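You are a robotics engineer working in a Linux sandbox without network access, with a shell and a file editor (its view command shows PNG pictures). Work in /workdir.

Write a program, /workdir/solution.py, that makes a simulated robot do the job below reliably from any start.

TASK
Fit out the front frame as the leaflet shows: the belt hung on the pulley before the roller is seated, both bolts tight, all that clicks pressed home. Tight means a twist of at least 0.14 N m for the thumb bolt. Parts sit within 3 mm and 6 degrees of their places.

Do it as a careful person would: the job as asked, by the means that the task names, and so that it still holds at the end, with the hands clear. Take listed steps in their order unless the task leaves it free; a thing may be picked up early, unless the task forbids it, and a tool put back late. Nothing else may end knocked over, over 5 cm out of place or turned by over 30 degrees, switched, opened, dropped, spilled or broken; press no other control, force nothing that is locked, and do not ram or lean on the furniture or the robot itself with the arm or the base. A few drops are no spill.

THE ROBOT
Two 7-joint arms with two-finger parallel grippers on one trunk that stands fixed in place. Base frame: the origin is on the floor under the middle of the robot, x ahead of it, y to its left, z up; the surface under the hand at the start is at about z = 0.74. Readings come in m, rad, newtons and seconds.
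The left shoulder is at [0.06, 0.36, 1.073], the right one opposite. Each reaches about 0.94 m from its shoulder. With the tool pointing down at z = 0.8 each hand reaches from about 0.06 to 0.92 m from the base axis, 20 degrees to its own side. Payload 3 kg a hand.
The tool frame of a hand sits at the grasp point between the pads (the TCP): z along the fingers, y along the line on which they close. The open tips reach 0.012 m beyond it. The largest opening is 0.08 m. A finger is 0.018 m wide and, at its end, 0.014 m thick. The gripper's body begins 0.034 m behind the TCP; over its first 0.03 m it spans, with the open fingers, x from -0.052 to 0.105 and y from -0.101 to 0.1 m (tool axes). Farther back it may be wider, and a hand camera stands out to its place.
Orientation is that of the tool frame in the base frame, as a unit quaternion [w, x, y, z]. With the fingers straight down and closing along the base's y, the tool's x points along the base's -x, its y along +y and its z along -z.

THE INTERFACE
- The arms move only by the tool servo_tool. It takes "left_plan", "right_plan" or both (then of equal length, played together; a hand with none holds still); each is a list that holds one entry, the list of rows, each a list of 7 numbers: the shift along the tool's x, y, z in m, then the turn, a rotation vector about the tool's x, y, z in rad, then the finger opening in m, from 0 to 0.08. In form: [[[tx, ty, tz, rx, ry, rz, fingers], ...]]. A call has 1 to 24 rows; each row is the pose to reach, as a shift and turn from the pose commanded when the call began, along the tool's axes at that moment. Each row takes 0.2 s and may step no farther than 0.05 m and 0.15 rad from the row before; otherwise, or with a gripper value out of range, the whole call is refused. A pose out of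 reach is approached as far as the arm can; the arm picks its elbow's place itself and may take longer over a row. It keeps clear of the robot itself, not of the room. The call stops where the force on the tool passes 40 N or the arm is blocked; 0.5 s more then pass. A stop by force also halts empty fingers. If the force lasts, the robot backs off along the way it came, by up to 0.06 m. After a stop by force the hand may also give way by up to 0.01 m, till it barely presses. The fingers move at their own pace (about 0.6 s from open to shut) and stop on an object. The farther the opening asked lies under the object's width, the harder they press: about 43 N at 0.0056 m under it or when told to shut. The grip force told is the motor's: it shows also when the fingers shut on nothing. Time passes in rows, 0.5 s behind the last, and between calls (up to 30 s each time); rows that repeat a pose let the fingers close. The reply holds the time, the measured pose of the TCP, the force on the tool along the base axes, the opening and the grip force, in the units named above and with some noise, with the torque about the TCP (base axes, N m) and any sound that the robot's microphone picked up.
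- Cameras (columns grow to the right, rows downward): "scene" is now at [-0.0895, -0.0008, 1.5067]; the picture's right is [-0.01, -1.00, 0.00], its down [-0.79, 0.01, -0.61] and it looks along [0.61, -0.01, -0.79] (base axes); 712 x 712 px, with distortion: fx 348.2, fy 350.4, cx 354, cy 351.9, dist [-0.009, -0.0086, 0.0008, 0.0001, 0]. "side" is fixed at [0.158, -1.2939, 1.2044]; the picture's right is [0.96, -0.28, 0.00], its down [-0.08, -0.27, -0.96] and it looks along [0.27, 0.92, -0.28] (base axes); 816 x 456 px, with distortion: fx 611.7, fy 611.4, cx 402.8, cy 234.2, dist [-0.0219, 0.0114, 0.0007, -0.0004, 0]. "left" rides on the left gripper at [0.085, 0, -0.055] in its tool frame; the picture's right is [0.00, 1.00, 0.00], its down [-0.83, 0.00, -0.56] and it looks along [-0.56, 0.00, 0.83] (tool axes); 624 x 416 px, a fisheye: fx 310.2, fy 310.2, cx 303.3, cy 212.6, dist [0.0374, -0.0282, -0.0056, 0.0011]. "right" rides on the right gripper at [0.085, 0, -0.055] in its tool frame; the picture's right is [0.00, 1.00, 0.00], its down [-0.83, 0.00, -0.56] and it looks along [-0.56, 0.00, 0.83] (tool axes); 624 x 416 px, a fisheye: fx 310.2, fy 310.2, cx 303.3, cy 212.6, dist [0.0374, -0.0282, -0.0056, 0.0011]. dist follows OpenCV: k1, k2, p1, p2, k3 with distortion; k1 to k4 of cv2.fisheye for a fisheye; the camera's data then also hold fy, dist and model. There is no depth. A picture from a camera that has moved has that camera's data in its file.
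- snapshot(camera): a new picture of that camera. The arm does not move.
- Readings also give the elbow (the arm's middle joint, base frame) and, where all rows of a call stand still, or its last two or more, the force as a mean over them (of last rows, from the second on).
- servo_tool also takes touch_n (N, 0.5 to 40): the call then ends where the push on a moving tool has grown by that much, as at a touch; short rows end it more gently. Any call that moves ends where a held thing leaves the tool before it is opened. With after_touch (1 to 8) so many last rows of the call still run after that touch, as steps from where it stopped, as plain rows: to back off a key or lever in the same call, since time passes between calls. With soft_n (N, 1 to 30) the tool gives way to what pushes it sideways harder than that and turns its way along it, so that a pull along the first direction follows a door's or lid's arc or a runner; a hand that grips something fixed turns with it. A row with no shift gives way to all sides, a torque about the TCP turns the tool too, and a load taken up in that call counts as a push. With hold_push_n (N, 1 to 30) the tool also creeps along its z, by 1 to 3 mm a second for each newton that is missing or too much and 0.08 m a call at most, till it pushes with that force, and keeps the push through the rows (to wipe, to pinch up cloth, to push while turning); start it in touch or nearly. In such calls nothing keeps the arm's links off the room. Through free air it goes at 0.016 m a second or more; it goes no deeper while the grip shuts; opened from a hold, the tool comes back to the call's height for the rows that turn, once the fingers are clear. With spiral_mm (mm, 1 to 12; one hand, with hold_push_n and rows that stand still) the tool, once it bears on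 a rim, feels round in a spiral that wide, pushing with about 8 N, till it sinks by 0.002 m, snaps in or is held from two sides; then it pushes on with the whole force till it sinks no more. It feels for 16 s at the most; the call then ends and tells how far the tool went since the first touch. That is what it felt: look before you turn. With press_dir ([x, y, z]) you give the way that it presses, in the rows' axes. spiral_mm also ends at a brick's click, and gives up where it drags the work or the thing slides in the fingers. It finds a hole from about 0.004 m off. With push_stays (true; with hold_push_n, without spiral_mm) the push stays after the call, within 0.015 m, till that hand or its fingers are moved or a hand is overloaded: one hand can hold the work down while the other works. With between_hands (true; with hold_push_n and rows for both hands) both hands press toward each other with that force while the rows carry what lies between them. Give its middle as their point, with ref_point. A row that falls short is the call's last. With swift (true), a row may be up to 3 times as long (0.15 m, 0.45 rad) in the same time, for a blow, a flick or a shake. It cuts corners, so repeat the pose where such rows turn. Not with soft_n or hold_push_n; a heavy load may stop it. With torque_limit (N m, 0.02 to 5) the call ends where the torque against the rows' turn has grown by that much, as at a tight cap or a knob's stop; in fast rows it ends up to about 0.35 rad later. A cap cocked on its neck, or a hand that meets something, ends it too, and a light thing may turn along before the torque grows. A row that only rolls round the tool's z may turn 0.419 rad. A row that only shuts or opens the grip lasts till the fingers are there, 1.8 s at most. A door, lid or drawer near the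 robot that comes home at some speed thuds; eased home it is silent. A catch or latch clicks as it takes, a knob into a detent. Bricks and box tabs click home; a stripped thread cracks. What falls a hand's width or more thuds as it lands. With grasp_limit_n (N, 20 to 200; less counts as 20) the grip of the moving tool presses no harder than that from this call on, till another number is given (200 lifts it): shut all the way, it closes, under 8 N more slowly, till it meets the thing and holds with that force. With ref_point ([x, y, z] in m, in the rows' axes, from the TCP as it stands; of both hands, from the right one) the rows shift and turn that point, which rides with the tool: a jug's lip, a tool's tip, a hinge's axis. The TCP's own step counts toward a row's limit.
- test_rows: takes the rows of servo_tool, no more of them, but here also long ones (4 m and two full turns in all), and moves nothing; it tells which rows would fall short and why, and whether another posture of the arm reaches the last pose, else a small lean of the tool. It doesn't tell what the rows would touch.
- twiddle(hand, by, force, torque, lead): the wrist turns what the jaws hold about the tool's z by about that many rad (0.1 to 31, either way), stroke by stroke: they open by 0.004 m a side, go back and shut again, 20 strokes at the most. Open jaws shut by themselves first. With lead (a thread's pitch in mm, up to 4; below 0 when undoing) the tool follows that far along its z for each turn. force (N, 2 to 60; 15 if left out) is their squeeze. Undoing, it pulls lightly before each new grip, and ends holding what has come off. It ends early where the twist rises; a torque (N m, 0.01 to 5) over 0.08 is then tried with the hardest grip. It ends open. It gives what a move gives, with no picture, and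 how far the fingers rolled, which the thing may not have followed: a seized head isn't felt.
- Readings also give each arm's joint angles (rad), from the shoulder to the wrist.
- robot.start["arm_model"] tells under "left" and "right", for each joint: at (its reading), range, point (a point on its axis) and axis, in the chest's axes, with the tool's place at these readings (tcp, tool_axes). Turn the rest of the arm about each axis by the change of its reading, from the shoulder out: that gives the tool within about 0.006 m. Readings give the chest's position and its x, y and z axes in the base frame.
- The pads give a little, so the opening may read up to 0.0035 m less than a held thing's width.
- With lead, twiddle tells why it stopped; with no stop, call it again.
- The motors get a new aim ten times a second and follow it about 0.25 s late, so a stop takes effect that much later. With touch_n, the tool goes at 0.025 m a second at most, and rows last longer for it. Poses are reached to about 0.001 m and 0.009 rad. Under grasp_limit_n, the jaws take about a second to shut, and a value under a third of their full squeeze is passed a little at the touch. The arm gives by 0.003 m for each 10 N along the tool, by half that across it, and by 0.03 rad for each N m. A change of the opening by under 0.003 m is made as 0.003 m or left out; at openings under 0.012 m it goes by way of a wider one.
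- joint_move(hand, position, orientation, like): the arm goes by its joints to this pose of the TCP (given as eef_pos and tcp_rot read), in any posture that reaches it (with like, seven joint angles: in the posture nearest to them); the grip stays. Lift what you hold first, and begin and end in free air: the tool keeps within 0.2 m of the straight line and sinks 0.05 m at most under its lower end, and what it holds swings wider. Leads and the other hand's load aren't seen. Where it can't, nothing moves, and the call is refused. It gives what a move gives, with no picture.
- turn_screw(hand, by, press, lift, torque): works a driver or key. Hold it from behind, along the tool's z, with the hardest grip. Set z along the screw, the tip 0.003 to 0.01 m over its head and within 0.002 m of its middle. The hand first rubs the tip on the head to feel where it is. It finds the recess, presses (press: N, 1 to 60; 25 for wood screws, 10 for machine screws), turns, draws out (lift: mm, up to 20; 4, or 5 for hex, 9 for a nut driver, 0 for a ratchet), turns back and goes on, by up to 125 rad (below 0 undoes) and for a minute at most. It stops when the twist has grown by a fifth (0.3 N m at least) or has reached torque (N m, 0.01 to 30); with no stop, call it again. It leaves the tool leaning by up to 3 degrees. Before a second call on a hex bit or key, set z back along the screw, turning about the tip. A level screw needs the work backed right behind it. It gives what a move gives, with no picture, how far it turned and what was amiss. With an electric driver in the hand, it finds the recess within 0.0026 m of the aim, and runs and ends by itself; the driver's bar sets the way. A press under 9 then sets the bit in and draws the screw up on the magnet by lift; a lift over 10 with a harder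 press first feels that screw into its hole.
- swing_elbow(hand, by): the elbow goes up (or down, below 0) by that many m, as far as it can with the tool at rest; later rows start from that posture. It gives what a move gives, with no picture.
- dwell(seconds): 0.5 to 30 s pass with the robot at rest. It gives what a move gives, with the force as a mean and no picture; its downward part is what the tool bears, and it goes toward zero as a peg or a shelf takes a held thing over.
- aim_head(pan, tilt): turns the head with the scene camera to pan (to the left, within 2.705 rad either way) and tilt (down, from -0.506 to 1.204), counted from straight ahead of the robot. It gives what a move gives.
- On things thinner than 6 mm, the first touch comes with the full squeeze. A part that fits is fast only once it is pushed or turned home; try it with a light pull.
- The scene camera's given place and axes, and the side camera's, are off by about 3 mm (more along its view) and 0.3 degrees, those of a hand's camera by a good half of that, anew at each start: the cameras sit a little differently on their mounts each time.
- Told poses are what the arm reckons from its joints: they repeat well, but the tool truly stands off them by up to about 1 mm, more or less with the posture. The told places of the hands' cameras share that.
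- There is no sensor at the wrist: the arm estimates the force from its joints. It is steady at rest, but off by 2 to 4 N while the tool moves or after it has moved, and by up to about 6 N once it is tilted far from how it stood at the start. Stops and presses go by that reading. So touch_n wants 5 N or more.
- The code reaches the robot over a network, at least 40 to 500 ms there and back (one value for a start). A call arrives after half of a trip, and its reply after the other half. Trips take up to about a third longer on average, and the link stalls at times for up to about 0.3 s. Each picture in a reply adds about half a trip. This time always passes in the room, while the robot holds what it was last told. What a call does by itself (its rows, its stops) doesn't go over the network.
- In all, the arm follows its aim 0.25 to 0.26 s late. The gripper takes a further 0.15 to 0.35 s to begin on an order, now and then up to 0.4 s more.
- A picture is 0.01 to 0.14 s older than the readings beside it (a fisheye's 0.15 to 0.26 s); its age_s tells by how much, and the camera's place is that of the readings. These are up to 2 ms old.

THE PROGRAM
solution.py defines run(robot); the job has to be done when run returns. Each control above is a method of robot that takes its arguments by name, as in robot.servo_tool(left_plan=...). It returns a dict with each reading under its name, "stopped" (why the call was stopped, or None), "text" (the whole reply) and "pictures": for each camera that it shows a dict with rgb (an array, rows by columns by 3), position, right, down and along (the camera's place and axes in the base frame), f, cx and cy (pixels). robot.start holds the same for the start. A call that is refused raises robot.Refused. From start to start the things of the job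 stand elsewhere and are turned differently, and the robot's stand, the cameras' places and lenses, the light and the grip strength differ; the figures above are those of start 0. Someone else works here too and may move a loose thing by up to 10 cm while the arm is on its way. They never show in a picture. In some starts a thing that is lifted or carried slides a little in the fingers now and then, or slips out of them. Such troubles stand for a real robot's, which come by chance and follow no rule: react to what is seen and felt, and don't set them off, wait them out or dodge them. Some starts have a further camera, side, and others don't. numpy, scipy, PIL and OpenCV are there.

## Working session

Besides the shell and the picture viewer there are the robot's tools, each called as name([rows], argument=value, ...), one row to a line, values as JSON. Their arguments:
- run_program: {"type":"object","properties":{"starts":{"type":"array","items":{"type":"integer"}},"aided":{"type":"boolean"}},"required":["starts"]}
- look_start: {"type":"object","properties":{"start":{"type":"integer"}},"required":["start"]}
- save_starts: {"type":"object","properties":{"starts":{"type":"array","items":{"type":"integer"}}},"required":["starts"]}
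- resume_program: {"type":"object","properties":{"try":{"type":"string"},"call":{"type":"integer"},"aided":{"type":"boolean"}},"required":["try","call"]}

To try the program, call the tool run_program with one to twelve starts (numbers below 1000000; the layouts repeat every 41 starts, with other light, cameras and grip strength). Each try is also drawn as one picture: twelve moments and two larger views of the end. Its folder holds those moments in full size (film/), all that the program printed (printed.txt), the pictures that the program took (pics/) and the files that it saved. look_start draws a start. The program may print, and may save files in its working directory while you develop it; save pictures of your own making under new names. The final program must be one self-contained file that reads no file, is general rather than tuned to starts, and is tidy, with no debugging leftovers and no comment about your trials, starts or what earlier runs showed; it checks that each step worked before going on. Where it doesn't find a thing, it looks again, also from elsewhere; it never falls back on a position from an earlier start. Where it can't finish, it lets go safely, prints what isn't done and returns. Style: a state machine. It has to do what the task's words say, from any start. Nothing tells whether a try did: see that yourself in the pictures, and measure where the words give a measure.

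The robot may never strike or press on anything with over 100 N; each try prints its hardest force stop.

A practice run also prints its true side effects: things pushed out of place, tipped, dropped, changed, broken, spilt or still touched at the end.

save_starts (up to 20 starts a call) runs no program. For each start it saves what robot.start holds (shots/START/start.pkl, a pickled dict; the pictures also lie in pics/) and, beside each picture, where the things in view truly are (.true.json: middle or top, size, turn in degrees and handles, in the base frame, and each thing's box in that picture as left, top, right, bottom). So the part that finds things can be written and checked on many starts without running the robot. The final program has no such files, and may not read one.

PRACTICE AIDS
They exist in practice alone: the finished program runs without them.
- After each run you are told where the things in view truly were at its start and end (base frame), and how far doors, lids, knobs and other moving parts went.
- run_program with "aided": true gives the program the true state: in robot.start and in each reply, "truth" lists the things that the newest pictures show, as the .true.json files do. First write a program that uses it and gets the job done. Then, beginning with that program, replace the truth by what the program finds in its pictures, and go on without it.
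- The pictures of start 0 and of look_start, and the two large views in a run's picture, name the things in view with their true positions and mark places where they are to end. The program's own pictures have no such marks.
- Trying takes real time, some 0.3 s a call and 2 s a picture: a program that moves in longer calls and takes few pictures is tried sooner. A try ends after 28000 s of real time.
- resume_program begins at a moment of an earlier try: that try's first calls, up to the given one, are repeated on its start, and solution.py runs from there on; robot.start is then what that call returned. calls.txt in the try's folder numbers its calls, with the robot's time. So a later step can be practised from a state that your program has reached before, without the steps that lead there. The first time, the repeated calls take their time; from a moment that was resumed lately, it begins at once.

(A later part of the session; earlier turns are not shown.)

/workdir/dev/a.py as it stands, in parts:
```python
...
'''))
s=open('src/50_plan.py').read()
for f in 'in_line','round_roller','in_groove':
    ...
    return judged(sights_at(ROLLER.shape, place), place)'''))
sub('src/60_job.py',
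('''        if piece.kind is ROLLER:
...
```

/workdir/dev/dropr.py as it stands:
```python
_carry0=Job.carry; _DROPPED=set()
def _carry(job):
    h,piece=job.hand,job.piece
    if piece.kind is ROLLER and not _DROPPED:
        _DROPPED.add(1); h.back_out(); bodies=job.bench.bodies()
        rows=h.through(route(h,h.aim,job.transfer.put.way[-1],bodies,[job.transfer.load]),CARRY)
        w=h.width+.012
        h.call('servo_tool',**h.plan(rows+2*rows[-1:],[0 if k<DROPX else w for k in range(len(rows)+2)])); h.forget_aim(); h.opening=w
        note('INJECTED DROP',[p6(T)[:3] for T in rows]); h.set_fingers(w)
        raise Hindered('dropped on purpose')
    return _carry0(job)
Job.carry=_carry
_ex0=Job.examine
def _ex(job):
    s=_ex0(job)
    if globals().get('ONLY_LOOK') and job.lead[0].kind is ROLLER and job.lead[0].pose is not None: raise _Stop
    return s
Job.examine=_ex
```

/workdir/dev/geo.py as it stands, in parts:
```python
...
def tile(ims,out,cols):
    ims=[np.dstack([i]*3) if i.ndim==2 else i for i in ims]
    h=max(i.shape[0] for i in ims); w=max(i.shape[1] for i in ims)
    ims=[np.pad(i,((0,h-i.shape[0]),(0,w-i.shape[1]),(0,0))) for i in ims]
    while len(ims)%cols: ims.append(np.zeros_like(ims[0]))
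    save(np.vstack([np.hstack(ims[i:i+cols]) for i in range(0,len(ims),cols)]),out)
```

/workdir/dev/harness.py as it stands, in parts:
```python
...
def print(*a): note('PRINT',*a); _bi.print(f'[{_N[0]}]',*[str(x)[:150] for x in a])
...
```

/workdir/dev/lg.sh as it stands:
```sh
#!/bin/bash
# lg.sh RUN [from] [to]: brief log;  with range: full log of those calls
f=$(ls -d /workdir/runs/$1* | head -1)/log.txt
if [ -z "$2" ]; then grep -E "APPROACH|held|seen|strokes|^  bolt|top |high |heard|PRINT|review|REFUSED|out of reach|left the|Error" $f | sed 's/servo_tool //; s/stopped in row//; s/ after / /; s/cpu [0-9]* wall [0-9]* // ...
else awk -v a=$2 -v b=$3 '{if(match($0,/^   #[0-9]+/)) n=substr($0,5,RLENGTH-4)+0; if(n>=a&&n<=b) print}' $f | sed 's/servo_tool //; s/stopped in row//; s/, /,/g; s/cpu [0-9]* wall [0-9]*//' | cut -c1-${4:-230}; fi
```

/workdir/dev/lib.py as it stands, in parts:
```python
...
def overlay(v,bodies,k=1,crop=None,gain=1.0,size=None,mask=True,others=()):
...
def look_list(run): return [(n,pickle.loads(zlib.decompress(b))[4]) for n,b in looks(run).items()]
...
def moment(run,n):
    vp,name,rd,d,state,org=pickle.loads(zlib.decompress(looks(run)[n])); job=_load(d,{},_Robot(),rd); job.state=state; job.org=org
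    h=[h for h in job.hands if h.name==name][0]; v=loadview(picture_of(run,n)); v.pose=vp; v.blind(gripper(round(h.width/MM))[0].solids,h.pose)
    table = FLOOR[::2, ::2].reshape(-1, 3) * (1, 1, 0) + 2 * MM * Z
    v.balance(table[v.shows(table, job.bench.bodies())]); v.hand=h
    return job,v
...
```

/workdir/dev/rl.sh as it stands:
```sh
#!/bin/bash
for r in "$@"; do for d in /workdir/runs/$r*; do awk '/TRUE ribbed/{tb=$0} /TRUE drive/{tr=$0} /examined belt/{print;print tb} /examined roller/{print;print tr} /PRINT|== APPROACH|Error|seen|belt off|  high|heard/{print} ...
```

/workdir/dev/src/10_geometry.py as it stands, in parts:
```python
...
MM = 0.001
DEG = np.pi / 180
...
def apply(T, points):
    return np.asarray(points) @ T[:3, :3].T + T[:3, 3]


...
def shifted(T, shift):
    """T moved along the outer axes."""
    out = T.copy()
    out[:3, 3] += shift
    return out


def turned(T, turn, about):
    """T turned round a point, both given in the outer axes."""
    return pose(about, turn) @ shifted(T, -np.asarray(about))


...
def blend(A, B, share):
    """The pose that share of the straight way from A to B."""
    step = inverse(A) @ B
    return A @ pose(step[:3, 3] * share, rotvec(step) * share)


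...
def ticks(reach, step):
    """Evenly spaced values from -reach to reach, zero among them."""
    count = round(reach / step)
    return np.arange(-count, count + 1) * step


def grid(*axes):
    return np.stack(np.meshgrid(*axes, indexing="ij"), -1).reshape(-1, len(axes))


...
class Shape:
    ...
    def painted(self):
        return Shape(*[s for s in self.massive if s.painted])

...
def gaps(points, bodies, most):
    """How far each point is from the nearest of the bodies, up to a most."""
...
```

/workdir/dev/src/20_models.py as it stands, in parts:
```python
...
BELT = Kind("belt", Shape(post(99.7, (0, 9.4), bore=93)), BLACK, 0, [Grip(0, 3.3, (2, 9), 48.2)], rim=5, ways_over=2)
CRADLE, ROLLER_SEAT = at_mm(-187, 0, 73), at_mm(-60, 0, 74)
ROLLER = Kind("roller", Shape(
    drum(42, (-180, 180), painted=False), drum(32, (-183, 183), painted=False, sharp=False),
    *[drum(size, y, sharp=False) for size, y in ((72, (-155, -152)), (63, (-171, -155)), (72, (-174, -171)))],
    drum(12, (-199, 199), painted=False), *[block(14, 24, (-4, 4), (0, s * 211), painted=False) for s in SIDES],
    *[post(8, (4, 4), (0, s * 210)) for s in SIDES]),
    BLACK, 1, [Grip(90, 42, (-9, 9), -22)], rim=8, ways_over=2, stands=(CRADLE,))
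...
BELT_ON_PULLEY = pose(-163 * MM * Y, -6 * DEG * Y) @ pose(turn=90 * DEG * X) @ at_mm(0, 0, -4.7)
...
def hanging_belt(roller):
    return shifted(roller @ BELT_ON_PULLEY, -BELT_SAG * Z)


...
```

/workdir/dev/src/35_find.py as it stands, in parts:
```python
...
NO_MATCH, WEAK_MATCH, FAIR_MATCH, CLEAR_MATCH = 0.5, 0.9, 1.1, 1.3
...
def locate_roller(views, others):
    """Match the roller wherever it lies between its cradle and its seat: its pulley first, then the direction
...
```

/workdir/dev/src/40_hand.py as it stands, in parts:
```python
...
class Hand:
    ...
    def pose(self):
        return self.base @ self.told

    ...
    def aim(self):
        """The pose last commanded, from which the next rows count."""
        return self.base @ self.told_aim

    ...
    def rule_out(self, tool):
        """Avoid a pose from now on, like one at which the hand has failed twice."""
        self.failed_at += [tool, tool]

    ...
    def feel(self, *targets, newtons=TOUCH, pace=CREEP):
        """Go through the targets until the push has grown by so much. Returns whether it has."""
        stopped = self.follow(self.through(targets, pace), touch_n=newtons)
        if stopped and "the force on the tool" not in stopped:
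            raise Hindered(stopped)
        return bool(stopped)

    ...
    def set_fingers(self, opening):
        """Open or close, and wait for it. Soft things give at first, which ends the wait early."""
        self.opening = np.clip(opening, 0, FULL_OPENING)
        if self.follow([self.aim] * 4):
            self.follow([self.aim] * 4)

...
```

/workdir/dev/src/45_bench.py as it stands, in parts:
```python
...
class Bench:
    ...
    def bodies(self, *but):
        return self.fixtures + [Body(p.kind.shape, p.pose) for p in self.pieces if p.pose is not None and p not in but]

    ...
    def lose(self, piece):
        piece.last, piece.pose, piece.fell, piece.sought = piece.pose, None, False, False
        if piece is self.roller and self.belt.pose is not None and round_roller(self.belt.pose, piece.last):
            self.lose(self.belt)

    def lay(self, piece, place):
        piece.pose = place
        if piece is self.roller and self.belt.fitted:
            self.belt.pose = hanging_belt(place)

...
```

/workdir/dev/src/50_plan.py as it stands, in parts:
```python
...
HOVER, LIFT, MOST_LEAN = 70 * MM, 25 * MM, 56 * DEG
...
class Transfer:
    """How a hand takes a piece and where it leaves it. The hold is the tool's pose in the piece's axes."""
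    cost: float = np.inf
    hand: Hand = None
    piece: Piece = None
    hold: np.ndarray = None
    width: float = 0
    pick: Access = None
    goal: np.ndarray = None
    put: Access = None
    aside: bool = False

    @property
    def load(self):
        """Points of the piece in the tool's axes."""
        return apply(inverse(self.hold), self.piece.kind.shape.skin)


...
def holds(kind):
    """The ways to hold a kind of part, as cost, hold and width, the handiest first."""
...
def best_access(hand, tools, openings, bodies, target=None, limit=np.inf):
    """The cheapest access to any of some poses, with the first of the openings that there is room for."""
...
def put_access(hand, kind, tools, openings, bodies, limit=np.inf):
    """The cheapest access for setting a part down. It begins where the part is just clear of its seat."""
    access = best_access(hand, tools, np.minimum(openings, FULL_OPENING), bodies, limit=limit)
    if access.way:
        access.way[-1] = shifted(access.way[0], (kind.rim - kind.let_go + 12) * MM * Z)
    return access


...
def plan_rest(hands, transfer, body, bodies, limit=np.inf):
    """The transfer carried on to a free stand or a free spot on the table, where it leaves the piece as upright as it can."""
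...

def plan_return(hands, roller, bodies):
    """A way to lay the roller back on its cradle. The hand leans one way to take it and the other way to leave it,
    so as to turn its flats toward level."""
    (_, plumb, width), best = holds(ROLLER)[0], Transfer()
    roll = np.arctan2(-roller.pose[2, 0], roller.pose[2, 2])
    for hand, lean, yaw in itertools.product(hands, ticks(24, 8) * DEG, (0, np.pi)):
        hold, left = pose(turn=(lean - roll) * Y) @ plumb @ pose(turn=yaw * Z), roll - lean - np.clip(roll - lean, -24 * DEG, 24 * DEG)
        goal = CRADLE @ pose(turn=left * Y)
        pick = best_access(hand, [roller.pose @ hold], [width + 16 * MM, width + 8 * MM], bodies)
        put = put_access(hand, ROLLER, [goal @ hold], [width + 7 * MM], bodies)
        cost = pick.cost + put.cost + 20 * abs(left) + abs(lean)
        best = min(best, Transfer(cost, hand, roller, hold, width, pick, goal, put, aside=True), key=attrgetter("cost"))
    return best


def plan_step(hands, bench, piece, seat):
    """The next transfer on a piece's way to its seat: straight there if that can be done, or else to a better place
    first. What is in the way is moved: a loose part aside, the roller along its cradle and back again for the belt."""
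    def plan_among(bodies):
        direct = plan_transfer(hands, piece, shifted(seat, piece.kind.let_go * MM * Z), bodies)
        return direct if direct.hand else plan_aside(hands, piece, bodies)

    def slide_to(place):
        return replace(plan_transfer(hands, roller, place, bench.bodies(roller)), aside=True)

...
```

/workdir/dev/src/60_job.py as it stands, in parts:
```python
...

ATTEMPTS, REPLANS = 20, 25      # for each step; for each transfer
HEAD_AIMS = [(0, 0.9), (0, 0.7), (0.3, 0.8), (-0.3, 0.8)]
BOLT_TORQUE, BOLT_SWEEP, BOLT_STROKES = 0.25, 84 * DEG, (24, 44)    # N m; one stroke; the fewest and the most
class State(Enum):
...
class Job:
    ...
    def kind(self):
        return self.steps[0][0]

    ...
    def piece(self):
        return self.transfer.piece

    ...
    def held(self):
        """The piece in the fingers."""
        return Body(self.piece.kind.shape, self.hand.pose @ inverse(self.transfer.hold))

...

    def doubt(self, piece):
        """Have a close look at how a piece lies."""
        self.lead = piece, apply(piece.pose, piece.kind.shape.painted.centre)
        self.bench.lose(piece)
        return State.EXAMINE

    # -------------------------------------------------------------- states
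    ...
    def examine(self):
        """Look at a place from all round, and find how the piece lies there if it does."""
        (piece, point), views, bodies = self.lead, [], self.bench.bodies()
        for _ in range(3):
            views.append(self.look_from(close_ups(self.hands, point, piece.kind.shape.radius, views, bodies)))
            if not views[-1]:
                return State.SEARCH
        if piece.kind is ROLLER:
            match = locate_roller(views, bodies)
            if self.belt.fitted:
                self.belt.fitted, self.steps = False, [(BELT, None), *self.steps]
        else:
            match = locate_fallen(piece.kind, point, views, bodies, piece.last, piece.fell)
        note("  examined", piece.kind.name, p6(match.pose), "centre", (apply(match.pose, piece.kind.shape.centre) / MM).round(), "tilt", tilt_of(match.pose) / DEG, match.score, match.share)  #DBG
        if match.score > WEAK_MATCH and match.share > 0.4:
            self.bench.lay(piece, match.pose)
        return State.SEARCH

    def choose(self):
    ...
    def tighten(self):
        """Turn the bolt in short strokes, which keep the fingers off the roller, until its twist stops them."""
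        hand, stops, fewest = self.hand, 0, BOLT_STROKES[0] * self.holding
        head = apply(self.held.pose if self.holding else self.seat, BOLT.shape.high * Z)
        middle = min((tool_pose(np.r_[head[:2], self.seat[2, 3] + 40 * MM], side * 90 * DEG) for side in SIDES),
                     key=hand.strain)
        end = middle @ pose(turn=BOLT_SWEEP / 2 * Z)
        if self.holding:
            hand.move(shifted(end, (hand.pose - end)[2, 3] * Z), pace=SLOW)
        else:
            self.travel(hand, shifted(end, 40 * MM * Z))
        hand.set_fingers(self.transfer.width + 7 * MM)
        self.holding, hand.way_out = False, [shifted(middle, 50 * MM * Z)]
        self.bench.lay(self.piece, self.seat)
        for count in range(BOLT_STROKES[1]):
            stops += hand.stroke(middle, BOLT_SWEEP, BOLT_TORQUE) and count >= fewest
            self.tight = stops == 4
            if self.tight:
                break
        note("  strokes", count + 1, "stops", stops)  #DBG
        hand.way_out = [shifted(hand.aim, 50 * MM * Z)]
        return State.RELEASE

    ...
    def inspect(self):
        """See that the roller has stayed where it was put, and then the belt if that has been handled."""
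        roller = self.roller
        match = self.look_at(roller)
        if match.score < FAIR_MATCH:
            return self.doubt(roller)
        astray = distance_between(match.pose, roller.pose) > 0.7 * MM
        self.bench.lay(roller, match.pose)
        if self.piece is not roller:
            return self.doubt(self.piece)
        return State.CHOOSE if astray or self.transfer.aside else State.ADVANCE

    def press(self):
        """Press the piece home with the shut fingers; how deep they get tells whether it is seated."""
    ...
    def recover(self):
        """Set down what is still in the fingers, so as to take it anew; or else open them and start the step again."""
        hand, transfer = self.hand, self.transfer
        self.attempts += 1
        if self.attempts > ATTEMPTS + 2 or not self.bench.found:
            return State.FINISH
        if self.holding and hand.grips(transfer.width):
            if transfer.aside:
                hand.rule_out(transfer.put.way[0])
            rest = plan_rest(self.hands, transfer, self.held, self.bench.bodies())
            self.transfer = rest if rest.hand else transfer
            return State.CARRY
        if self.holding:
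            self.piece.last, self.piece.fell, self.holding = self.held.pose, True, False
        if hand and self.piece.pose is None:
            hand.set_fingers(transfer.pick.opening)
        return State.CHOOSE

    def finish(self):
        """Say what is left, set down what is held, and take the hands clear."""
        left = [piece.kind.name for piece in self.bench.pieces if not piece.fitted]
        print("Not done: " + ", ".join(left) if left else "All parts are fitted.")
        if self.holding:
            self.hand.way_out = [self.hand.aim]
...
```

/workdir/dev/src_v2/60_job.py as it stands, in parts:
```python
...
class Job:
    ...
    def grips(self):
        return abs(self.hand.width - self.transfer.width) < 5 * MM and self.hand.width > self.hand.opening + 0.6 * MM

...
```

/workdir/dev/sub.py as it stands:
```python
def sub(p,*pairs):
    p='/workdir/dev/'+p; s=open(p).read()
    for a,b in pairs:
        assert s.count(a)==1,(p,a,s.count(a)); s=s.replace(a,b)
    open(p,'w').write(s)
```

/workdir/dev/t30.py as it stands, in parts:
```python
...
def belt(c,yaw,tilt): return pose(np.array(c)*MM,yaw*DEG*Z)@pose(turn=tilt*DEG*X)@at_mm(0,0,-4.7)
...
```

```bash
cd /workdir/dev; ./rl.sh 026 | cut -c1-700 | head -24; python - <<'E'
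from lib import *
L=[n for n,s in look_list('026') if s=='EXAMINE'][:6]
print(L)
tile([overlay(moment('026',n)[1],[],1,mask=False) for n in L],'/tmp/a.png',3)
E
```

```text
PRINT roller,carry: dropped on purpose; examined roller [-119.6,6.1,32.7,-1.7,-30.8,1.3] centre [-120. 6. 33.] tilt 30.87 0.97 0.72; TRUE [-125,7,29] yaw -89 tilt 97 ; ex belt [-122. -159. 50.] tilt 89.76 1.56 0.69; TRUE [-123,-159,50] yaw -4 tilt 90 ; belt off [-5.3 -2.4 25.7] 5.24;
> belt after #334 try 4  | left cost 0.17 piece [-119.6,6.1,32.7,-1.7,-30.8,1.3] hold [1.2,-22,2.8,-17.9,17.9,-88.7] open 58 way 2 aside; seen [0.1,3.3,0.1,0,0,0] 1.49 0.38;PRINT belt,carry: stopped in row 14 (left hand): the force on the tool passed its limit at 45 N (the readings are from after the stop); the commanded pose is now the meas;PRINT belt,carry: stopped in row 5 (left hand): the force on the tool passed its limit at 51 N (the readings are from after the stop); the commanded pose is now the measu;PRINT belt,carry: stopped in row 4 (left hand): the force on the tool passed its limit at 50 N (the readings are from after the stop); the commanded pose is now the measu;PRINT belt,car
> roller after #543 try 1  | right cost 0.06 piece [-169.2,-9.3,58.9,-15.7,-18.8,-11.2] hold [1.1,-22,2.8,16.2,16.2,88.9] open 58 way 2 aside; seen [0.7,-4.3,-1.4,0,0,0] 0.92 1; seen [0,1.8,0,0,0,0] 0.60 1; examined roller [-186.5,-1.4,72.1,-0,84.5,-0.2] centre [-187. -1. 72.] tilt 84.49 1.40 0.62; TRUE [-187,-1,73] yaw -90 tilt 88 ; ex belt [ 26. 221. 5.] tilt 0 0 0; TRUE [-189,-159,63] yaw 10 tilt 91 ; ex belt [-184. -159. 62.] tilt 89.46 1.10 0.69; TRUE [-189,-159,63] yaw 10 tilt 91 ; belt off [3.2 5. 3.7] 12.68;
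> belt after #608 try 2  | right cost 14.54 piece [-186.5,-1.4,72.1,-0,84.5,-0.2] hold [-2.6,-22,1.5,-47.1,-47.1,80.8] open 58 way 2 aside; seen [-0,1.5,-0,0,0,0] 1.88 1; seen [0,-1.1,0,0,0,0] 1.02 1; examined roller [-186.7,-1.2,72.5,-0.1,61.4,-0.2] centre [-187. -1. 73.] tilt 61.44 1.39 0.63; TRUE [-187,-1,74] yaw -90 tilt 58 ; ex belt [ 35. 219. 5.] tilt 7.72 0 0; TRUE [-188,-157,63] yaw 8 tilt 90 ; ex belt [-183. -159. 62.] tilt 89.44 1.09 0.68; TRUE [-188,-157,63] yaw 8 tilt 90 ; belt off [4. 5.5 2.7] 14.62;
> belt after #673 try 3  | right cost 6.50 piece [-186.7,-1.2,72.5,-0.1,61.4,-0.2] hold [-1.8,-22,2.4,-29.3,-29.3,86.5] open 58 way 2 aside; seen [-0,0.5,-0,0,0,0] 1.80 1; seen [0,-0,0,0,0,0] 1.37 1; ex belt [-261. -145. 67.] tilt 38.12 0.37 1; TRUE [-186,-156,63] yaw 7 tilt 88 ; ex belt [ 25. 220. 1.] tilt 1.83 0 0; TRUE [-186,-156,63] yaw 7 tilt 88 ; ex belt [-186. -156. 62.] tilt 88.82 1.61 0.70; TRUE [-186,-156,63] yaw 7 tilt 88 ; belt off [1.1 7.3 3.5] 7.05;
> belt after #736 try 5  | left cost 0 piece [-187,-0,73,0,13.4,0] hold [-0.7,-22,2.9,10.6,-10.6,-89.5] open 58 way 2 aside; seen [0,-0.1,0,0,0,0] 1.17 1; seen [0,-0.1,0,0,0,0] 1.34 1; ex belt [ 32. 224. 9.] tilt 8.62 0 0; TRUE [-188,-155,63] yaw 7 tilt 88 ; ex belt [-181. -156. 58.] tilt 87.64 0.98 0.72; TRUE [-188,-155,63] yaw 7 tilt 88 ; belt off [ 6. 7.3 -0.5] 4.37;
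> belt after #792 try 7  | right cost 2.02 piece [-181.3,-151.1,58.3,65,69.1,-67.5] hold [-16.7,51.2,4.7,-69.3,-69.3,69.3] open 24 way 2 ; seen [-0.1,-4.9,-0.7,-3.2,0,0.1] 1.64 0.87; seen [0,0.2,0,0,0,0] 1.24 1; ex belt [-185. -164. 60.] tilt 89.86 1.68 0.74; TRUE [-185,-164,60] yaw 0 tilt 90 ; belt off [ 1.7 -0.9 0.7] 0.17;
> roller after #817 try 1  | right cost 2.52 piece [-187,0.1,73,0,0,0] hold [-0,-22,3,0,-0,90] open 54 way 2 ; seen [0,0,0,0,0,0] 1.37 1; high 2.23; high 2.23; seen [0,-0.1,0,0,0,0] 1.87 1; ex belt [ -60. -163. 60.] tilt 89.61 1.49 0.74; TRUE [-60,-163,60] yaw 0 tilt 90 ; belt off [-0.2 0. 0.4] 0.42;PRINT stopped as set;
[311, 315, 318, 324, 327, 331]
```

View /tmp/a.png

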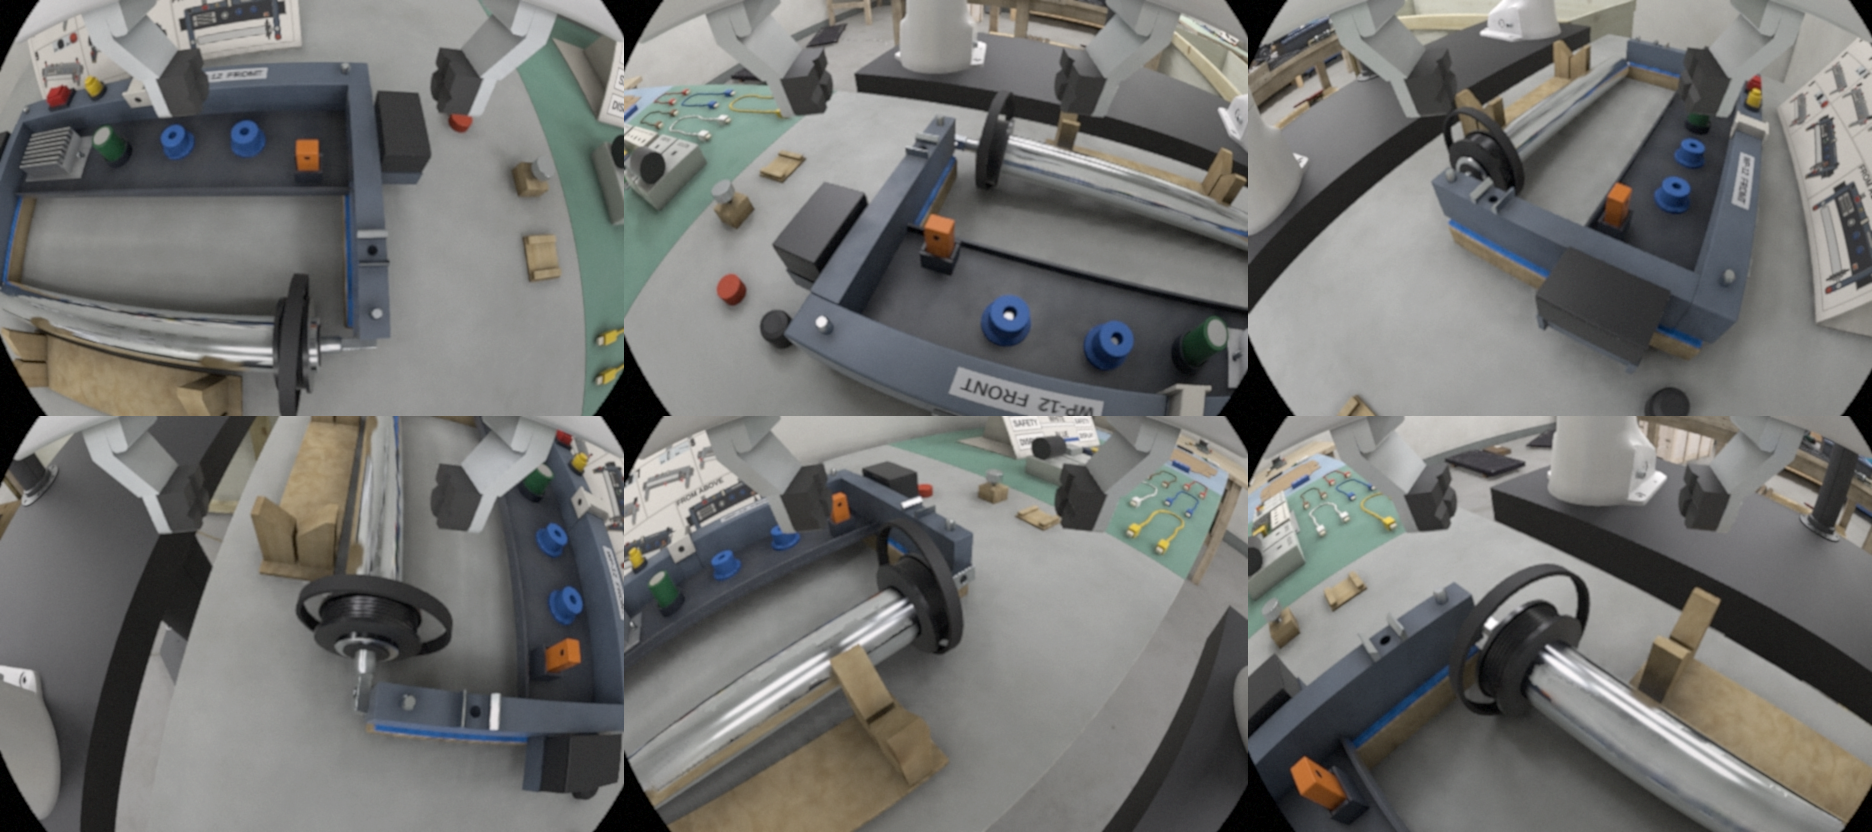

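```bash
cd /workdir/dev; ./lg.sh 026 310 346 190 | grep -v -E "test_rows|snapshot|search|leads" | head -50
```

```text
   #310 right rows=7 t=799 p=[-35.1,-175.5,201.3] F=[1,0,0] w=79.7 g=0 
      TRUE drive roller [-125.0,7.0,29.0] yaw -89.00 tilt 97 [0.719,0.819]
      TRUE ribbed belt [-123.0,-159.0,50.0] yaw -4.00 tilt 90 [0.719,0.861]
   #313 right rows=24 t=805 p=[29.0,-156.4,188.9] F=[2,0,-1] w=79.7 g=0 
   #314 right rows=8 t=808 p=[43.7,-152.1,185.8] F=[1,-2,0] w=79.7 g=0 
      TRUE drive roller [-125.0,7.0,29.0] yaw -89.00 tilt 97 [0.719,0.819]
      TRUE ribbed belt [-123.0,-159.0,50.0] yaw -4.00 tilt 90 [0.719,0.861]
   #317 right rows=15 t=812 p=[14.1,-234.1,185.2] F=[1,0,0] w=79.7 g=0 
      TRUE drive roller [-125.0,7.0,29.0] yaw -89.00 tilt 97 [0.719,0.819]
      TRUE ribbed belt [-123.0,-159.0,50.0] yaw -4.00 tilt 90 [0.719,0.861]
   roller [-111.9,5.8,60.8,6.1,18.3,-7.1] 0.87 0.05
   roller [-119.9,5.9,28.2,-5.4,54.7,4.0] 1.16 0.33
   roller [-119.6,6.1,32.7,-1.7,-30.8,1.3] 1.29 0.33
  examined roller [-119.6,6.1,32.7,-1.7,-30.8,1.3] centre [-120.    6.   33.] tilt 30.87 0.97 0.72
== SEARCH belt after #318 try 3 
   #320 right rows=9 t=824 p=[69.7,-252.9,195.2] F=[1,-1,-2] w=79.7 g=0 
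== EXAMINE belt after #321 try 3 
   #323 right rows=11 t=829 p=[-156.6,-162.9,164.0] F=[2,1,0] w=79.7 g=0 
      TRUE drive roller [-125.0,7.0,29.0] yaw -89.00 tilt 97 [0.719,0.819]
      TRUE ribbed belt [-123.0,-159.0,50.0] yaw -4.00 tilt 90 [0.719,0.861]
   #326 right rows=23 t=834 p=[-193.1,-127.0,154.2] F=[1,0,0] w=79.7 g=0 
      TRUE drive roller [-125.0,7.0,29.0] yaw -89.00 tilt 97 [0.719,0.819]
      TRUE ribbed belt [-123.0,-159.0,50.0] yaw -4.00 tilt 90 [0.719,0.861]
   #329 right rows=24 t=840 p=[-149.2,-125.8,154.2] F=[1,0,-1] w=79.7 g=0 
   #330 right rows=16 t=844 p=[-121.0,-127.3,154.0] F=[0,0,-1] w=79.7 g=0 
      TRUE drive roller [-125.0,7.0,29.0] yaw -89.00 tilt 97 [0.719,0.819]
      TRUE ribbed belt [-123.0,-159.0,50.0] yaw -4.00 tilt 90 [0.719,0.861]
  examined belt [-122.8,-163.9,49.9,-72.3,-66.7,-71.9] centre [-122. -159.   50.] tilt 89.76 1.56 0.69
== SEARCH belt after #331 try 3 
== CHOOSE belt after #331 try 3 
  belt off [-5.3 -2.4 25.7] 5.24
   #332 right rows=24 t=859 p=[29.0,-462.8,297.4] F=[0,0,0] w=79.7 g=0 
   #333 right rows=11 t=862 p=[-0.7,-625.5,352.3] F=[1,0,0] w=79.7 g=0 
== APPROACH belt after #334 try 4  | left cost 0.17 piece [-119.6,6.1,32.7,-1.7,-30.8,1.3] hold [1.2,-22.0,2.8,-17.9,17.9,-88.7] open 58.00 way 2 aside
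   #335 left rows=24 t=867 p=[101.8,149.6,227.7] F=[0,1,0] w=80.0 g=0 
   #336 left rows=17 t=871 p=[-118.9,-164.8,145.0] F=[0,1,1] w=80.0 g=0 
      TRUE drive roller [-125.0,7.0,29.0] yaw -89.00 tilt 97 [0.719,0.819]
      TRUE ribbed belt [-123.0,-159.0,50.0] yaw -4.00 tilt 90 [0.719,0.861]
  seen [0.1,3.3,0.1,0.0,0.0,0.0] 1.49 0.38
== GRASP belt after #337 try 4 
   #338 left rows=24 t=877 p=[-116.1,-31.3,111.3] F=[0,0,1] w=58.0 g=0 
   #339 left rows=6 t=879 p=[-118.8,-12.9,106.6] F=[0,1,0] w=58.0 g=0 
   #340 left rows=20 touch_n=8 t=884 p=[-118.9,-12.8,36.5] F=[-1,1,0] w=58.0 g=0 
   #341 left rows=6 t=886 p=[-120.4,-12.7,36.1] F=[-4,1,1] w=42.0 g=31 
== CARRY belt after #341 try 4 
   #342 left rows=6 t=888 p=[-118.9,-12.7,61.2] F=[-2,0,-12] w=41.8 g=30 
   #343 left rows=17 t=891 p=[-161.6,-23.0,124.4] F=[7,-2,-13] w=47.0 g=31  14 (left hand): the force on the tool passed its limit at 45 N (the readings are from after the stop); the command
PRINT belt,carry:  14 (left hand): the force on the tool passed its limit at 45 N (the readings are from after the stop); the commanded pose is now the measured one
== RECOVER belt after #343 try 4 
== CARRY belt after #343 try 5 
```

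```bash
cd /workdir/dev; ./lg.sh 026 343 375 170 | grep -v -E "test_rows|snapshot|search|leads|TRUE ribbed|PRINT|== RECOVER" | head -32; ls /workdir/runs/026_start14/film | tr '\n' ' '
```

```text
   #343 left rows=17 t=891 p=[-161.6,-23.0,124.4] F=[7,-2,-13] w=47.0 g=31  14 (left hand): the force on the tool passed its limit at 45 N (the readings are from after th
== CARRY belt after #343 try 5 
   #344 left rows=6 t=892 p=[-161.0,-29.1,115.2] F=[4,-4,-13] w=46.8 g=30  5 (left hand): the force on the tool passed its limit at 51 N (the readings are from after the 
== CARRY belt after #344 try 6 
   #345 left rows=6 t=894 p=[-161.7,-32.2,113.1] F=[4,-2,-12] w=46.9 g=31  4 (left hand): the force on the tool passed its limit at 50 N (the readings are from after the 
== CARRY belt after #345 try 7 
   #346 left rows=6 t=895 p=[-162.2,-33.1,112.7] F=[5,-3,-13] w=46.6 g=29  4 (left hand): the force on the tool passed its limit at 52 N (the readings are from after the 
== CARRY belt after #346 try 8 
   #347 left rows=6 t=896 p=[-162.8,-33.7,112.4] F=[4,-3,-13] w=46.6 g=30  4 (left hand): the force on the tool passed its limit at 50 N (the readings are from after the 
== CARRY belt after #347 try 9 
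   #348 left rows=6 t=898 p=[-163.3,-34.5,112.7] F=[5,-4,-13] w=46.1 g=28  4 (left hand): the force on the tool passed its limit at 50 N (the readings are from after the 
== CARRY belt after #348 try 10 
   #349 left rows=6 t=899 p=[-163.8,-33.3,117.7] F=[0,-1,0] w=36.1 g=0  4 (left hand): the force on the tool passed its limit at 50 N (the readings are from after the sto
   #350 left rows=6 t=902 p=[-163.9,-32.8,112.8] F=[-2,1,1] w=58.1 g=0 
== CHOOSE belt after #350 try 11 
== SEARCH belt after #350 try 12 
   #351 left rows=23 t=908 p=[-1.9,655.8,349.5] F=[0,0,0] w=58.1 g=0 
   #353 right rows=16 t=912 p=[-77.2,-224.0,165.5] F=[1,0,-2] w=79.7 g=0 
== EXAMINE belt after #354 try 12 
   #356 right rows=9 t=915 p=[-221.2,-151.0,202.8] F=[2,-1,-2] w=79.7 g=0 
      TRUE drive roller [-170.0,-15.0,60.0] yaw -104.00 tilt 82 [0.712,0.888]
   #359 right rows=24 t=921 p=[-143.2,-173.2,185.9] F=[0,0,-1] w=79.7 g=0 
   #360 right rows=3 t=922 p=[-142.4,-174.3,186.0] F=[0,0,-2] w=79.7 g=0 
      TRUE drive roller [-170.0,-15.0,60.0] yaw -104.00 tilt 82 [0.712,0.888]
   #363 right rows=12 t=926 p=[-153.7,-107.6,185.9] F=[1,0,-1] w=79.7 g=0 
      TRUE drive roller [-170.0,-15.0,60.0] yaw -104.00 tilt 82 [0.712,0.888]
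   roller [-184.9,-0.8,77.7,-0.3,-43.6,-4.5] 0.88 0.55
   roller [-169.0,-9.3,58.6,-15.6,-17.3,-11.5] 1.17 0.43
   roller [-169.2,-9.3,58.9,-15.7,-18.8,-11.2] 1.17 0.51
  examined roller [-169.2,-9.3,58.9,-15.7,-18.8,-11.2] centre [-169.   -9.   59.] tilt 24.51 0.95 0.98
== SEARCH belt after #364 try 12 
   #366 right rows=10 t=937 p=[-14.9,-225.5,195.3] F=[0,0,0] w=79.7 g=0 
00_778s.png 01_867s.png 02_915s.png 03_1018s.png 04_1133s.png 05_1262s.png 06_1330s.png 07_1474s.png 08_1634s.png 09_1813s.png 10_1913s.png 11_2090s.png 
```

```bash
cd /workdir/dev; python - <<'E'
from sub import sub
s=open('src/50_plan.py').read()
a=s.index('def plan_return('); b=s.index('def plan_step(')
s=s[:a]+'''def plan_return(hands, roller, bodies):
    """A way to lay the roller back on its cradle. The hand leans one way to take it and the other way to leave it,
    so as to turn its flats toward level. Before it lifts, it draws the roller to where that has most room to rise."""
    def headroom(T):
        rising = apply(T, ROLLER.shape.skin) + np.outer((15, 30, 45), MM * Z)[:, None]
        return gaps(rising, bodies, 8 * MM).min() - 0.1 * np.linalg.norm(apply(T - roller.pose, ROLLER.shape.corners), axis=1).max()

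    (_, plumb, width), best, most = holds(ROLLER)[0], Transfer(), 24 * DEG
    roll = np.arctan2(-roller.pose[2, 0], roller.pose[2, 2])
    clear = max((shifted(turned(roller.pose, yaw * DEG * Z, roller.pose[:3, 3]), x * MM * X)
                 for x, yaw in grid(ticks(10, 2), ticks(3, 1))), key=headroom)
    for hand, lean, yaw in itertools.product(hands, ticks(most, most / 3), (0, np.pi)):
        hold, left = pose(turn=(lean - roll) * Y) @ plumb @ pose(turn=yaw * Z), roll - lean - np.clip(roll - lean, -most, most)
        goal = CRADLE @ pose(turn=left * Y)
        pick = best_access(hand, [roller.pose @ hold], [width + 30 * MM, width + 16 * MM], bodies)
        put = put_access(hand, ROLLER, [goal @ hold], [width + 7 * MM], bodies)
        cost = pick.cost + put.cost + 20 * abs(left) + abs(lean)
        if cost < best.cost:
            pick.way[1:] = [shifted(clear @ hold, height * Z) for height in (3 * MM, HOVER)]
            best = Transfer(cost, hand, roller, hold, width, pick, goal, put, aside=True)
    return best


'''+s[b:]
open('src/50_plan.py','w').write(s)
sub('src/60_job.py',
('''        if piece.kind is ROLLER:
            match = locate_roller(views, bodies)
            if self.belt.fitted:
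                self.belt.fitted, self.steps = False, [(BELT, None), *self.steps]
        else:
''','''        if piece is self.roller:
            match = locate_roller(views, bodies)
        else:
'''),
('''        if match.score > WEAK_MATCH and match.share > 0.4:
            self.bench.lay(piece, match.pose)
        return State.SEARCH
''','''        if match.score < WEAK_MATCH or match.share < 0.4:
            return State.SEARCH
        piece.pose = match.pose
        if piece is self.roller and self.belt.pose is None and self.belt.last is not None:
            self.steps = [(BELT, None)] * self.belt.fitted + self.steps
            self.belt.fitted = False
            return self.doubt(self.belt, piece.pose @ BELT_ON_PULLEY)
        return State.SEARCH
'''),
('''    def doubt(self, piece):
        """Have a close look at how a piece lies."""
        self.lead = piece, apply(piece.pose, piece.kind.shape.painted.centre)
        self.bench.lose(piece)
        return State.EXAMINE
''','''    def doubt(self, piece, near=None):
        """Have a close look at how a piece lies, where it is thought to be or near some other pose."""
        piece.pose = piece.pose if near is None else near
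        self.lead = piece, apply(piece.pose, piece.kind.shape.painted.centre)
        self.bench.lose(piece)
        return State.EXAMINE

    def set_down(self):
        """Lower what is held onto whatever is under it, and let go."""
        hand = self.hand
        hand.way_out = [hand.aim]
        hand.feel(shifted(hand.aim, -hand.aim[2, 3] * Z), pace=5 * MM)
        hand.set_fingers(hand.width + 8 * MM)
'''),
('''        if self.holding and hand.grips(transfer.width):
            if transfer.aside:
                hand.rule_out(transfer.put.way[0])
            rest = plan_rest(self.hands, transfer, self.held, self.bench.bodies())
            self.transfer = rest if rest.hand else transfer
            return State.CARRY
        if self.holding:
            self.piece.last, self.piece.fell, self.holding = self.held.pose, True, False
        if hand and self.piece.pose is None:
            hand.set_fingers(transfer.pick.opening)
        return State.CHOOSE
''','''        if self.holding and hand.grips(transfer.width):
            if transfer.aside:
                hand.rule_out(transfer.put.way[0])
            transfer.hitches += 1
            if transfer.hitches <= MOST_HITCHES:
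                rest = plan_rest(self.hands, transfer, self.held, self.bench.bodies())
                self.transfer = rest if rest.hand else transfer
                return State.CARRY
            self.set_down()
        if self.holding:
            self.piece.last, self.piece.fell, self.holding = self.held.pose, True, False
        if hand and self.piece.pose is None:
            hand.set_fingers(transfer.pick.opening)
            if self.piece is self.roller:
                return self.doubt(self.roller, blend(self.roller.last, blend(CRADLE, ROLLER_SEAT, 0.5), 0.6))
        return State.CHOOSE
'''),
('''        if self.holding:
            self.hand.way_out = [self.hand.aim]
            self.hand.feel(shifted(self.hand.aim, -self.hand.aim[2, 3] * Z), pace=5 * MM)
            self.hand.set_fingers(self.hand.width + 8 * MM)
''','''        if self.holding:
            self.set_down()
'''),
('ATTEMPTS, REPLANS = 20, 25      # for each step; for each transfer\n','ATTEMPTS = 20                   # for each step\nREPLANS, MOST_HITCHES = 25, 2   # for each transfer\n'))
sub('src/50_plan.py',('''    aside: bool = False

    @property
    def load''','''    aside: bool = False
    hitches: int = 0

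    @property
    def load'''))
E
python build.py GO_ON=1 CAP=560 stop=bolt resume=022_start14:298 DROPX=1 dropr.py
```

```text
2486 lines
```

resume_program(try="022_start14", call=298, aided=true)

```text
start 14: the program ran to its end; ended at 1262 s after 192 calls; force stops 0; side effects: none; picture: runs/027_start14/film.png
truly, at the start (base frame, m): drive roller middle [0.313, -0.015, 0.813], turned -90.0 degrees; ribbed belt middle [0.322, -0.387, 0.744], turned -97.0 degrees; frame wheel middle [0.44, 0.39, 0.769], turned -90.0 degrees; motor pad middle [0.649, 0.399, 0.749], turned -121.0 degrees; frame wheel middle [0.44, -0.42, 0.769], turned -90.0 degrees; motor pad middle [0.586, -0.438, 0.749], turned -82.0 degrees; finned power module middle [0.319, 0.368, 0.755], turned -90.0 degrees; capacitor middle [0.377, 0.412, 0.758], turned -76.0 degrees; cord grommet middle [0.363, 0.258, 0.751], turned -17.0 degrees; wheel hood middle [0.47, 0.285, 0.754], turned -101.0 degrees; deck cushion middle [0.609, 0.273, 0.747], turned -123.0 degrees; corner bumper middle [0.537, 0.243, 0.75], turned -95.0 degrees; thumb bolt middle [0.525, 0.39, 0.763], turned -90.0 degrees; wheel hood middle [0.445, -0.314, 0.754], turned -83.0 degrees; deck cushion middle [0.6, -0.348, 0.747], turned -65.0 degrees; corner bumper middle [0.606, -0.28, 0.75], turned -122.0 degrees
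truly, at the end (base frame, m): drive roller middle [0.44, -0.015, 0.814], turned -90.0 degrees; ribbed belt middle [0.44, -0.177, 0.8], turned 0.0 degrees; frame wheel middle [0.54, 0.225, 0.785], turned -90.0 degrees; motor pad middle [0.548, -0.125, 0.783], turned -122.0 degrees; motor pad middle [0.548, -0.056, 0.783], turned -82.0 degrees; finned power module middle [0.542, 0.116, 0.789], turned -90.0 degrees; capacitor middle [0.542, 0.015, 0.792], turned -166.0 degrees; cord grommet middle [0.6, -0.015, 0.809], turned -90.0 degrees; wheel hood middle [0.54, 0.226, 0.804], turned 89.0 degrees; deck cushion middle [0.609, 0.273, 0.747], turned -123.0 degrees; corner bumper middle [0.537, 0.243, 0.75], turned -95.0 degrees; thumb bolt middle [0.525, 0.39, 0.763], turned -90.0 degrees; wheel hood middle [0.54, -0.256, 0.804], turned -90.0 degrees; deck cushion middle [0.6, -0.348, 0.747], turned -65.0 degrees; corner bumper middle [0.606, -0.28, 0.75], turned -122.0 degrees; thumb bolt middle [0.525, -0.42, 0.763], turned -90.0 degrees
[301] roller, carry: dropped on purpose
[490] stopped as set
calls 490 clock 1261.9 wall 433 cpu 109
```

```bash
cd /workdir/dev; ./rl.sh 027 | cut -c1-600 | head -24
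```

```text
PRINT roller,carry: dropped on purpose; examined roller [-132.7,5.5,27.1,-0.5,88.4,-3.3] centre [-133. 6. 27.] tilt 88.35 1.21 0.73; TRUE [-133,6,29] yaw -92 tilt 87 ; ex belt [-140. -158. 50.] tilt 89.60 1.64 0.68; TRUE [-140,-158,50] yaw -3 tilt 89 ; belt off [-2.3 -1.2 29.7] 2.20;
> belt after #324 try 3  | left cost 17.20 piece [-132.7,5.5,27.1,-0.5,88.4,-3.3] hold [-2.9,-22,0.9,56.1,-56.1,-76.7] open 72 way 3 aside; seen [-0.6,13.5,-0.4,0,0,0] 1.25 1; seen [0,-11.9,0,0,0,0] 1.57 1; ex belt [-259. -149. 59.] tilt 31.55 0.35 0.99; TRUE [-182,-157,50] yaw -4 tilt 90 ; ex belt [ 31. 223. 8.] tilt 9.91 0 0; TRUE [-182,-157,50] yaw -4 tilt 90 ; ex belt [-182. -157. 50.] tilt 89.87 1.65 0.77; TRUE [-182,-157,50] yaw -4 tilt 90 ; belt off [ 5.3 17.9 -8.7] 3.44;
> belt after #394 try 5  | left cost 0.55 piece [-187,-11.9,73,0,48.4,0] hold [-1.2,-22,2.7,19.1,-19.1,-88.5] open 72 way 3 aside; seen [0,0.2,0,0,0,0] 1.56 1; seen [0,0.3,0,0,0,0] 1.43 1; ex belt [-191. -146. 50.] tilt 89.81 1.61 1; TRUE [-190,-146,50] yaw -2 tilt 90 ; belt off [-3.7 16.9 -9.3] 1.42;
> belt after #433 try 7  | left cost 6.44 piece [-190.8,-150.5,49.7,-72.3,63.1,61.5] hold [-2.9,53.8,4.7,61.5,-80.2,-80.2] open 24 way 2 ; seen [0.3,-1.3,-0,0.1,0,-0] 1.70 1; seen [0,-0.1,0,0,0,0] 0.98 1; examined roller [-187,-0.6,73,0,0,0] centre [-187. -1. 73.] tilt 0 1.34 0.83; TRUE [-187,0,74] yaw -90 tilt 8 ; ex belt [-187. -163. 60.] tilt 89.81 1.51 1; TRUE [-187,-163,60] yaw 0 tilt 90 ; belt off [-0.5 0.8 0.9] 0.31;
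> roller after #467 try 1  | right cost 0.56 piece [-187,-0.6,73,0,0,0] hold [-0,-22,3,0,-0,90] open 54 way 2 ; seen [0,1.2,0,0,0,0] 1.28 1; high 0.41; high 0.41; seen [0,0.6,0,0,0,0] 1.75 1; ex belt [ -60. -162. 61.] tilt 89.79 1.48 0.75; TRUE [-60,-162,60] yaw 0 tilt 90 ; belt off [0.1 0.4 0.5] 0.21;PRINT stopped as set;
```

```bash
cd /workdir/dev; python - <<'E'
from sub import sub
sub('src/60_job.py',
('''            return self.doubt(self.piece)
        return State.CHOOSE if astray''','''            return self.doubt(self.piece)
        if self.belt.pose is None and self.kind is BELT:
            return self.doubt(self.belt, self.seat)
        return State.CHOOSE if astray'''),
('return self.doubt(self.belt, piece.pose @ BELT_ON_PULLEY)','return self.doubt(self.belt, hanging_belt(piece.pose))'))
E
python build.py GO_ON=1 CAP=560 stop=bolt resume=022_start14:298 DROPX=3 dropr.py
```

```text
2488 lines
```

resume_program(try="022_start14", call=298, aided=true)

```text
start 14: the program ran to its end; ended at 953 s after 72 calls; force stops 1, the hardest at 44 N; side effects: none; picture: runs/028_start14/film.png
truly, at the start (base frame, m): drive roller middle [0.313, -0.015, 0.813], turned -90.0 degrees; ribbed belt middle [0.322, -0.387, 0.744], turned -97.0 degrees; frame wheel middle [0.44, 0.39, 0.769], turned -90.0 degrees; motor pad middle [0.649, 0.399, 0.749], turned -121.0 degrees; frame wheel middle [0.44, -0.42, 0.769], turned -90.0 degrees; motor pad middle [0.586, -0.438, 0.749], turned -82.0 degrees; finned power module middle [0.319, 0.368, 0.755], turned -90.0 degrees; capacitor middle [0.377, 0.412, 0.758], turned -76.0 degrees; cord grommet middle [0.363, 0.258, 0.751], turned -17.0 degrees; wheel hood middle [0.47, 0.285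, 0.754], turned -101.0 degrees; deck cushion middle [0.609, 0.273, 0.747], turned -123.0 degrees; corner bumper middle [0.537, 0.243, 0.75], turned -95.0 degrees; thumb bolt middle [0.525, 0.39, 0.763], turned -90.0 degrees; wheel hood middle [0.445, -0.314, 0.754], turned -83.0 degrees; deck cushion middle [0.6, -0.348, 0.747], turned -65.0 degrees; corner bumper middle [0.606, -0.28, 0.75], turned -122.0 degrees
truly, at the end (base frame, m): drive roller middle [0.44, -0.015, 0.814], turned -90.0 degrees; ribbed belt middle [0.44, -0.181, 0.8], turned -1.0 degrees; frame wheel middle [0.54, 0.225, 0.785], turned -90.0 degrees; motor pad middle [0.548, -0.125, 0.783], turned -122.0 degrees; motor pad middle [0.548, -0.056, 0.783], turned -82.0 degrees; finned power module middle [0.542, 0.116, 0.789], turned -90.0 degrees; capacitor middle [0.542, 0.015, 0.792], turned -166.0 degrees; cord grommet middle [0.6, -0.015, 0.809], turned -90.0 degrees; wheel hood middle [0.54, 0.226, 0.804], turned 89.0 degrees; deck cushion middle [0.609, 0.273, 0.747], turned -123.0 degrees; corner bumper middle [0.537, 0.243, 0.75], turned -95.0 degrees; thumb bolt middle [0.525, 0.39, 0.763], turned -90.0 degrees; wheel hood middle [0.54, -0.256, 0.804], turned -90.0 degrees; deck cushion middle [0.6, -0.348, 0.747], turned -65.0 degrees; corner bumper middle [0.606, -0.28, 0.75], turned -122.0 degrees; thumb bolt middle [0.525, -0.42, 0.763], turned -90.0 degrees
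[301] roller, carry: dropped on purpose
[302] roller, carry: stopped in row 6 (right hand): the force on the tool passed its limit at 44 N (the readings are from after the stop); the commanded pos
[305] roller, examine: the arm did not arrive
[370] stopped as set
calls 370 clock 953.0 wall 143 cpu 35
```

```bash
cd /workdir/dev; ./rl.sh 028 | cut -c1-600 | head -24
```

```text
PRINT roller,carry: dropped on purpose;PRINT roller,carry: stopped in row 6 (right hand): the force on the tool passed its limit at 44 N (the readings are from after the stop); the commanded pose is now the me;PRINT roller,examine: the arm did not arrive; examined roller [-81.1,-0.2,73.7,0.1,-2.3,-0.1] centre [-81. -0. 74.] tilt 2.27 1.45 0.64; TRUE [-82,0,74] yaw -90 tilt 0 ; ex belt [ -81. -165. 60.] tilt 89.91 1.61 1; TRUE [-81,-165,60] yaw -1 tilt 90 ; belt off [ 0.2 -2.2 1.1] 0.80;
> roller after #328 try 1  | left cost 0.05 piece [-81.1,-0.2,73.7,0.1,-2.3,-0.1] hold [0.1,-22,3,-1.8,1.8,-90] open 72 way 3 aside; seen [-0,0.7,-0,0,0,0] 1.82 1; seen [0,0.6,0,0,0,0] 1.58 1;
> roller after #347 try 2  | right cost 1.20 piece [-187,0.6,73,0,0,0] hold [-0,-22,3,0,-0,90] open 54 way 2 ; seen [0,0.1,0,0,0,0] 1.37 1; high -0.98; high -0.98; seen [0,-0.3,0,0,0,0] 1.86 1; ex belt [ -60. -166. 61.] tilt 89.87 1.53 0.77; TRUE [-60,-166,60] yaw -1 tilt 90 ; belt off [ 0.4 -2.5 0.6] 0.64;PRINT stopped as set;
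```

```bash
cd /workdir/dev; ./lg.sh 028 300 312 250 | grep -v -E "TRUE|search|leads" | head -30
```

```text
   #300 right rows=9 t=785 p=[-62.8,-19.6,101.8] F=[-13,1,13] w=55.9 g=7 
INJECTED DROP [[-178.9,-20.5,100.8],[-162.7,-18.7,100.3],[-137.7,-17.2,99.4],[-112.3,-17.3,98.6],[-86.3,-18.8,97.8],[-68.8,-20.8,97.3],[-60.0,-22.0,97.0]]
   #301 right rows=6 t=787 p=[-62.8,-19.6,101.8] F=[-13,1,13] w=55.9 g=7 
PRINT roller,carry: dropped on purpose
== RECOVER roller after #301 try 1 
== CARRY roller after #301 try 2 
   #302 right rows=9 t=788 p=[-139.9,-17.5,106.6] F=[-5,-5,19] w=58.8 g=0  6 (right hand): the force on the tool passed its limit at 44 N (the readings are from after the stop); the commanded pose is now the measured one
PRINT roller,carry:  6 (right hand): the force on the tool passed its limit at 44 N (the readings are from after the stop); the commanded pose is now the measured one
== RECOVER roller after #302 try 2 
   #303 right rows=6 t=790 p=[-118.9,-16.9,108.4] F=[2,-1,5] w=53.9 g=1 
== EXAMINE roller after #303 try 3 
   #304 test_rows right rows=3 every row is in reach
   #305 right rows=9 t=793 p=[-106.9,-177.1,225.6] F=[2,0,-1] w=79.9 g=0 
PRINT roller,examine: the arm did not arrive
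== RECOVER roller after #305 try 3 
   #306 right rows=6 t=796 p=[-106.9,-177.0,225.5] F=[2,0,-1] w=53.9 g=0 
== EXAMINE roller after #306 try 4 
   #307 test_rows right rows=1 every row is in reach
   #308 right rows=4 t=797 p=[-122.8,-178.0,219.5] F=[1,0,-1] w=79.9 g=0 
   #309 snapshot right  
   #310 test_rows right rows=9 every row is in reach
   #311 right rows=23 t=803 p=[-178.5,-119.0,202.9] F=[0,1,0] w=79.9 g=0 
   #312 snapshot right  
```

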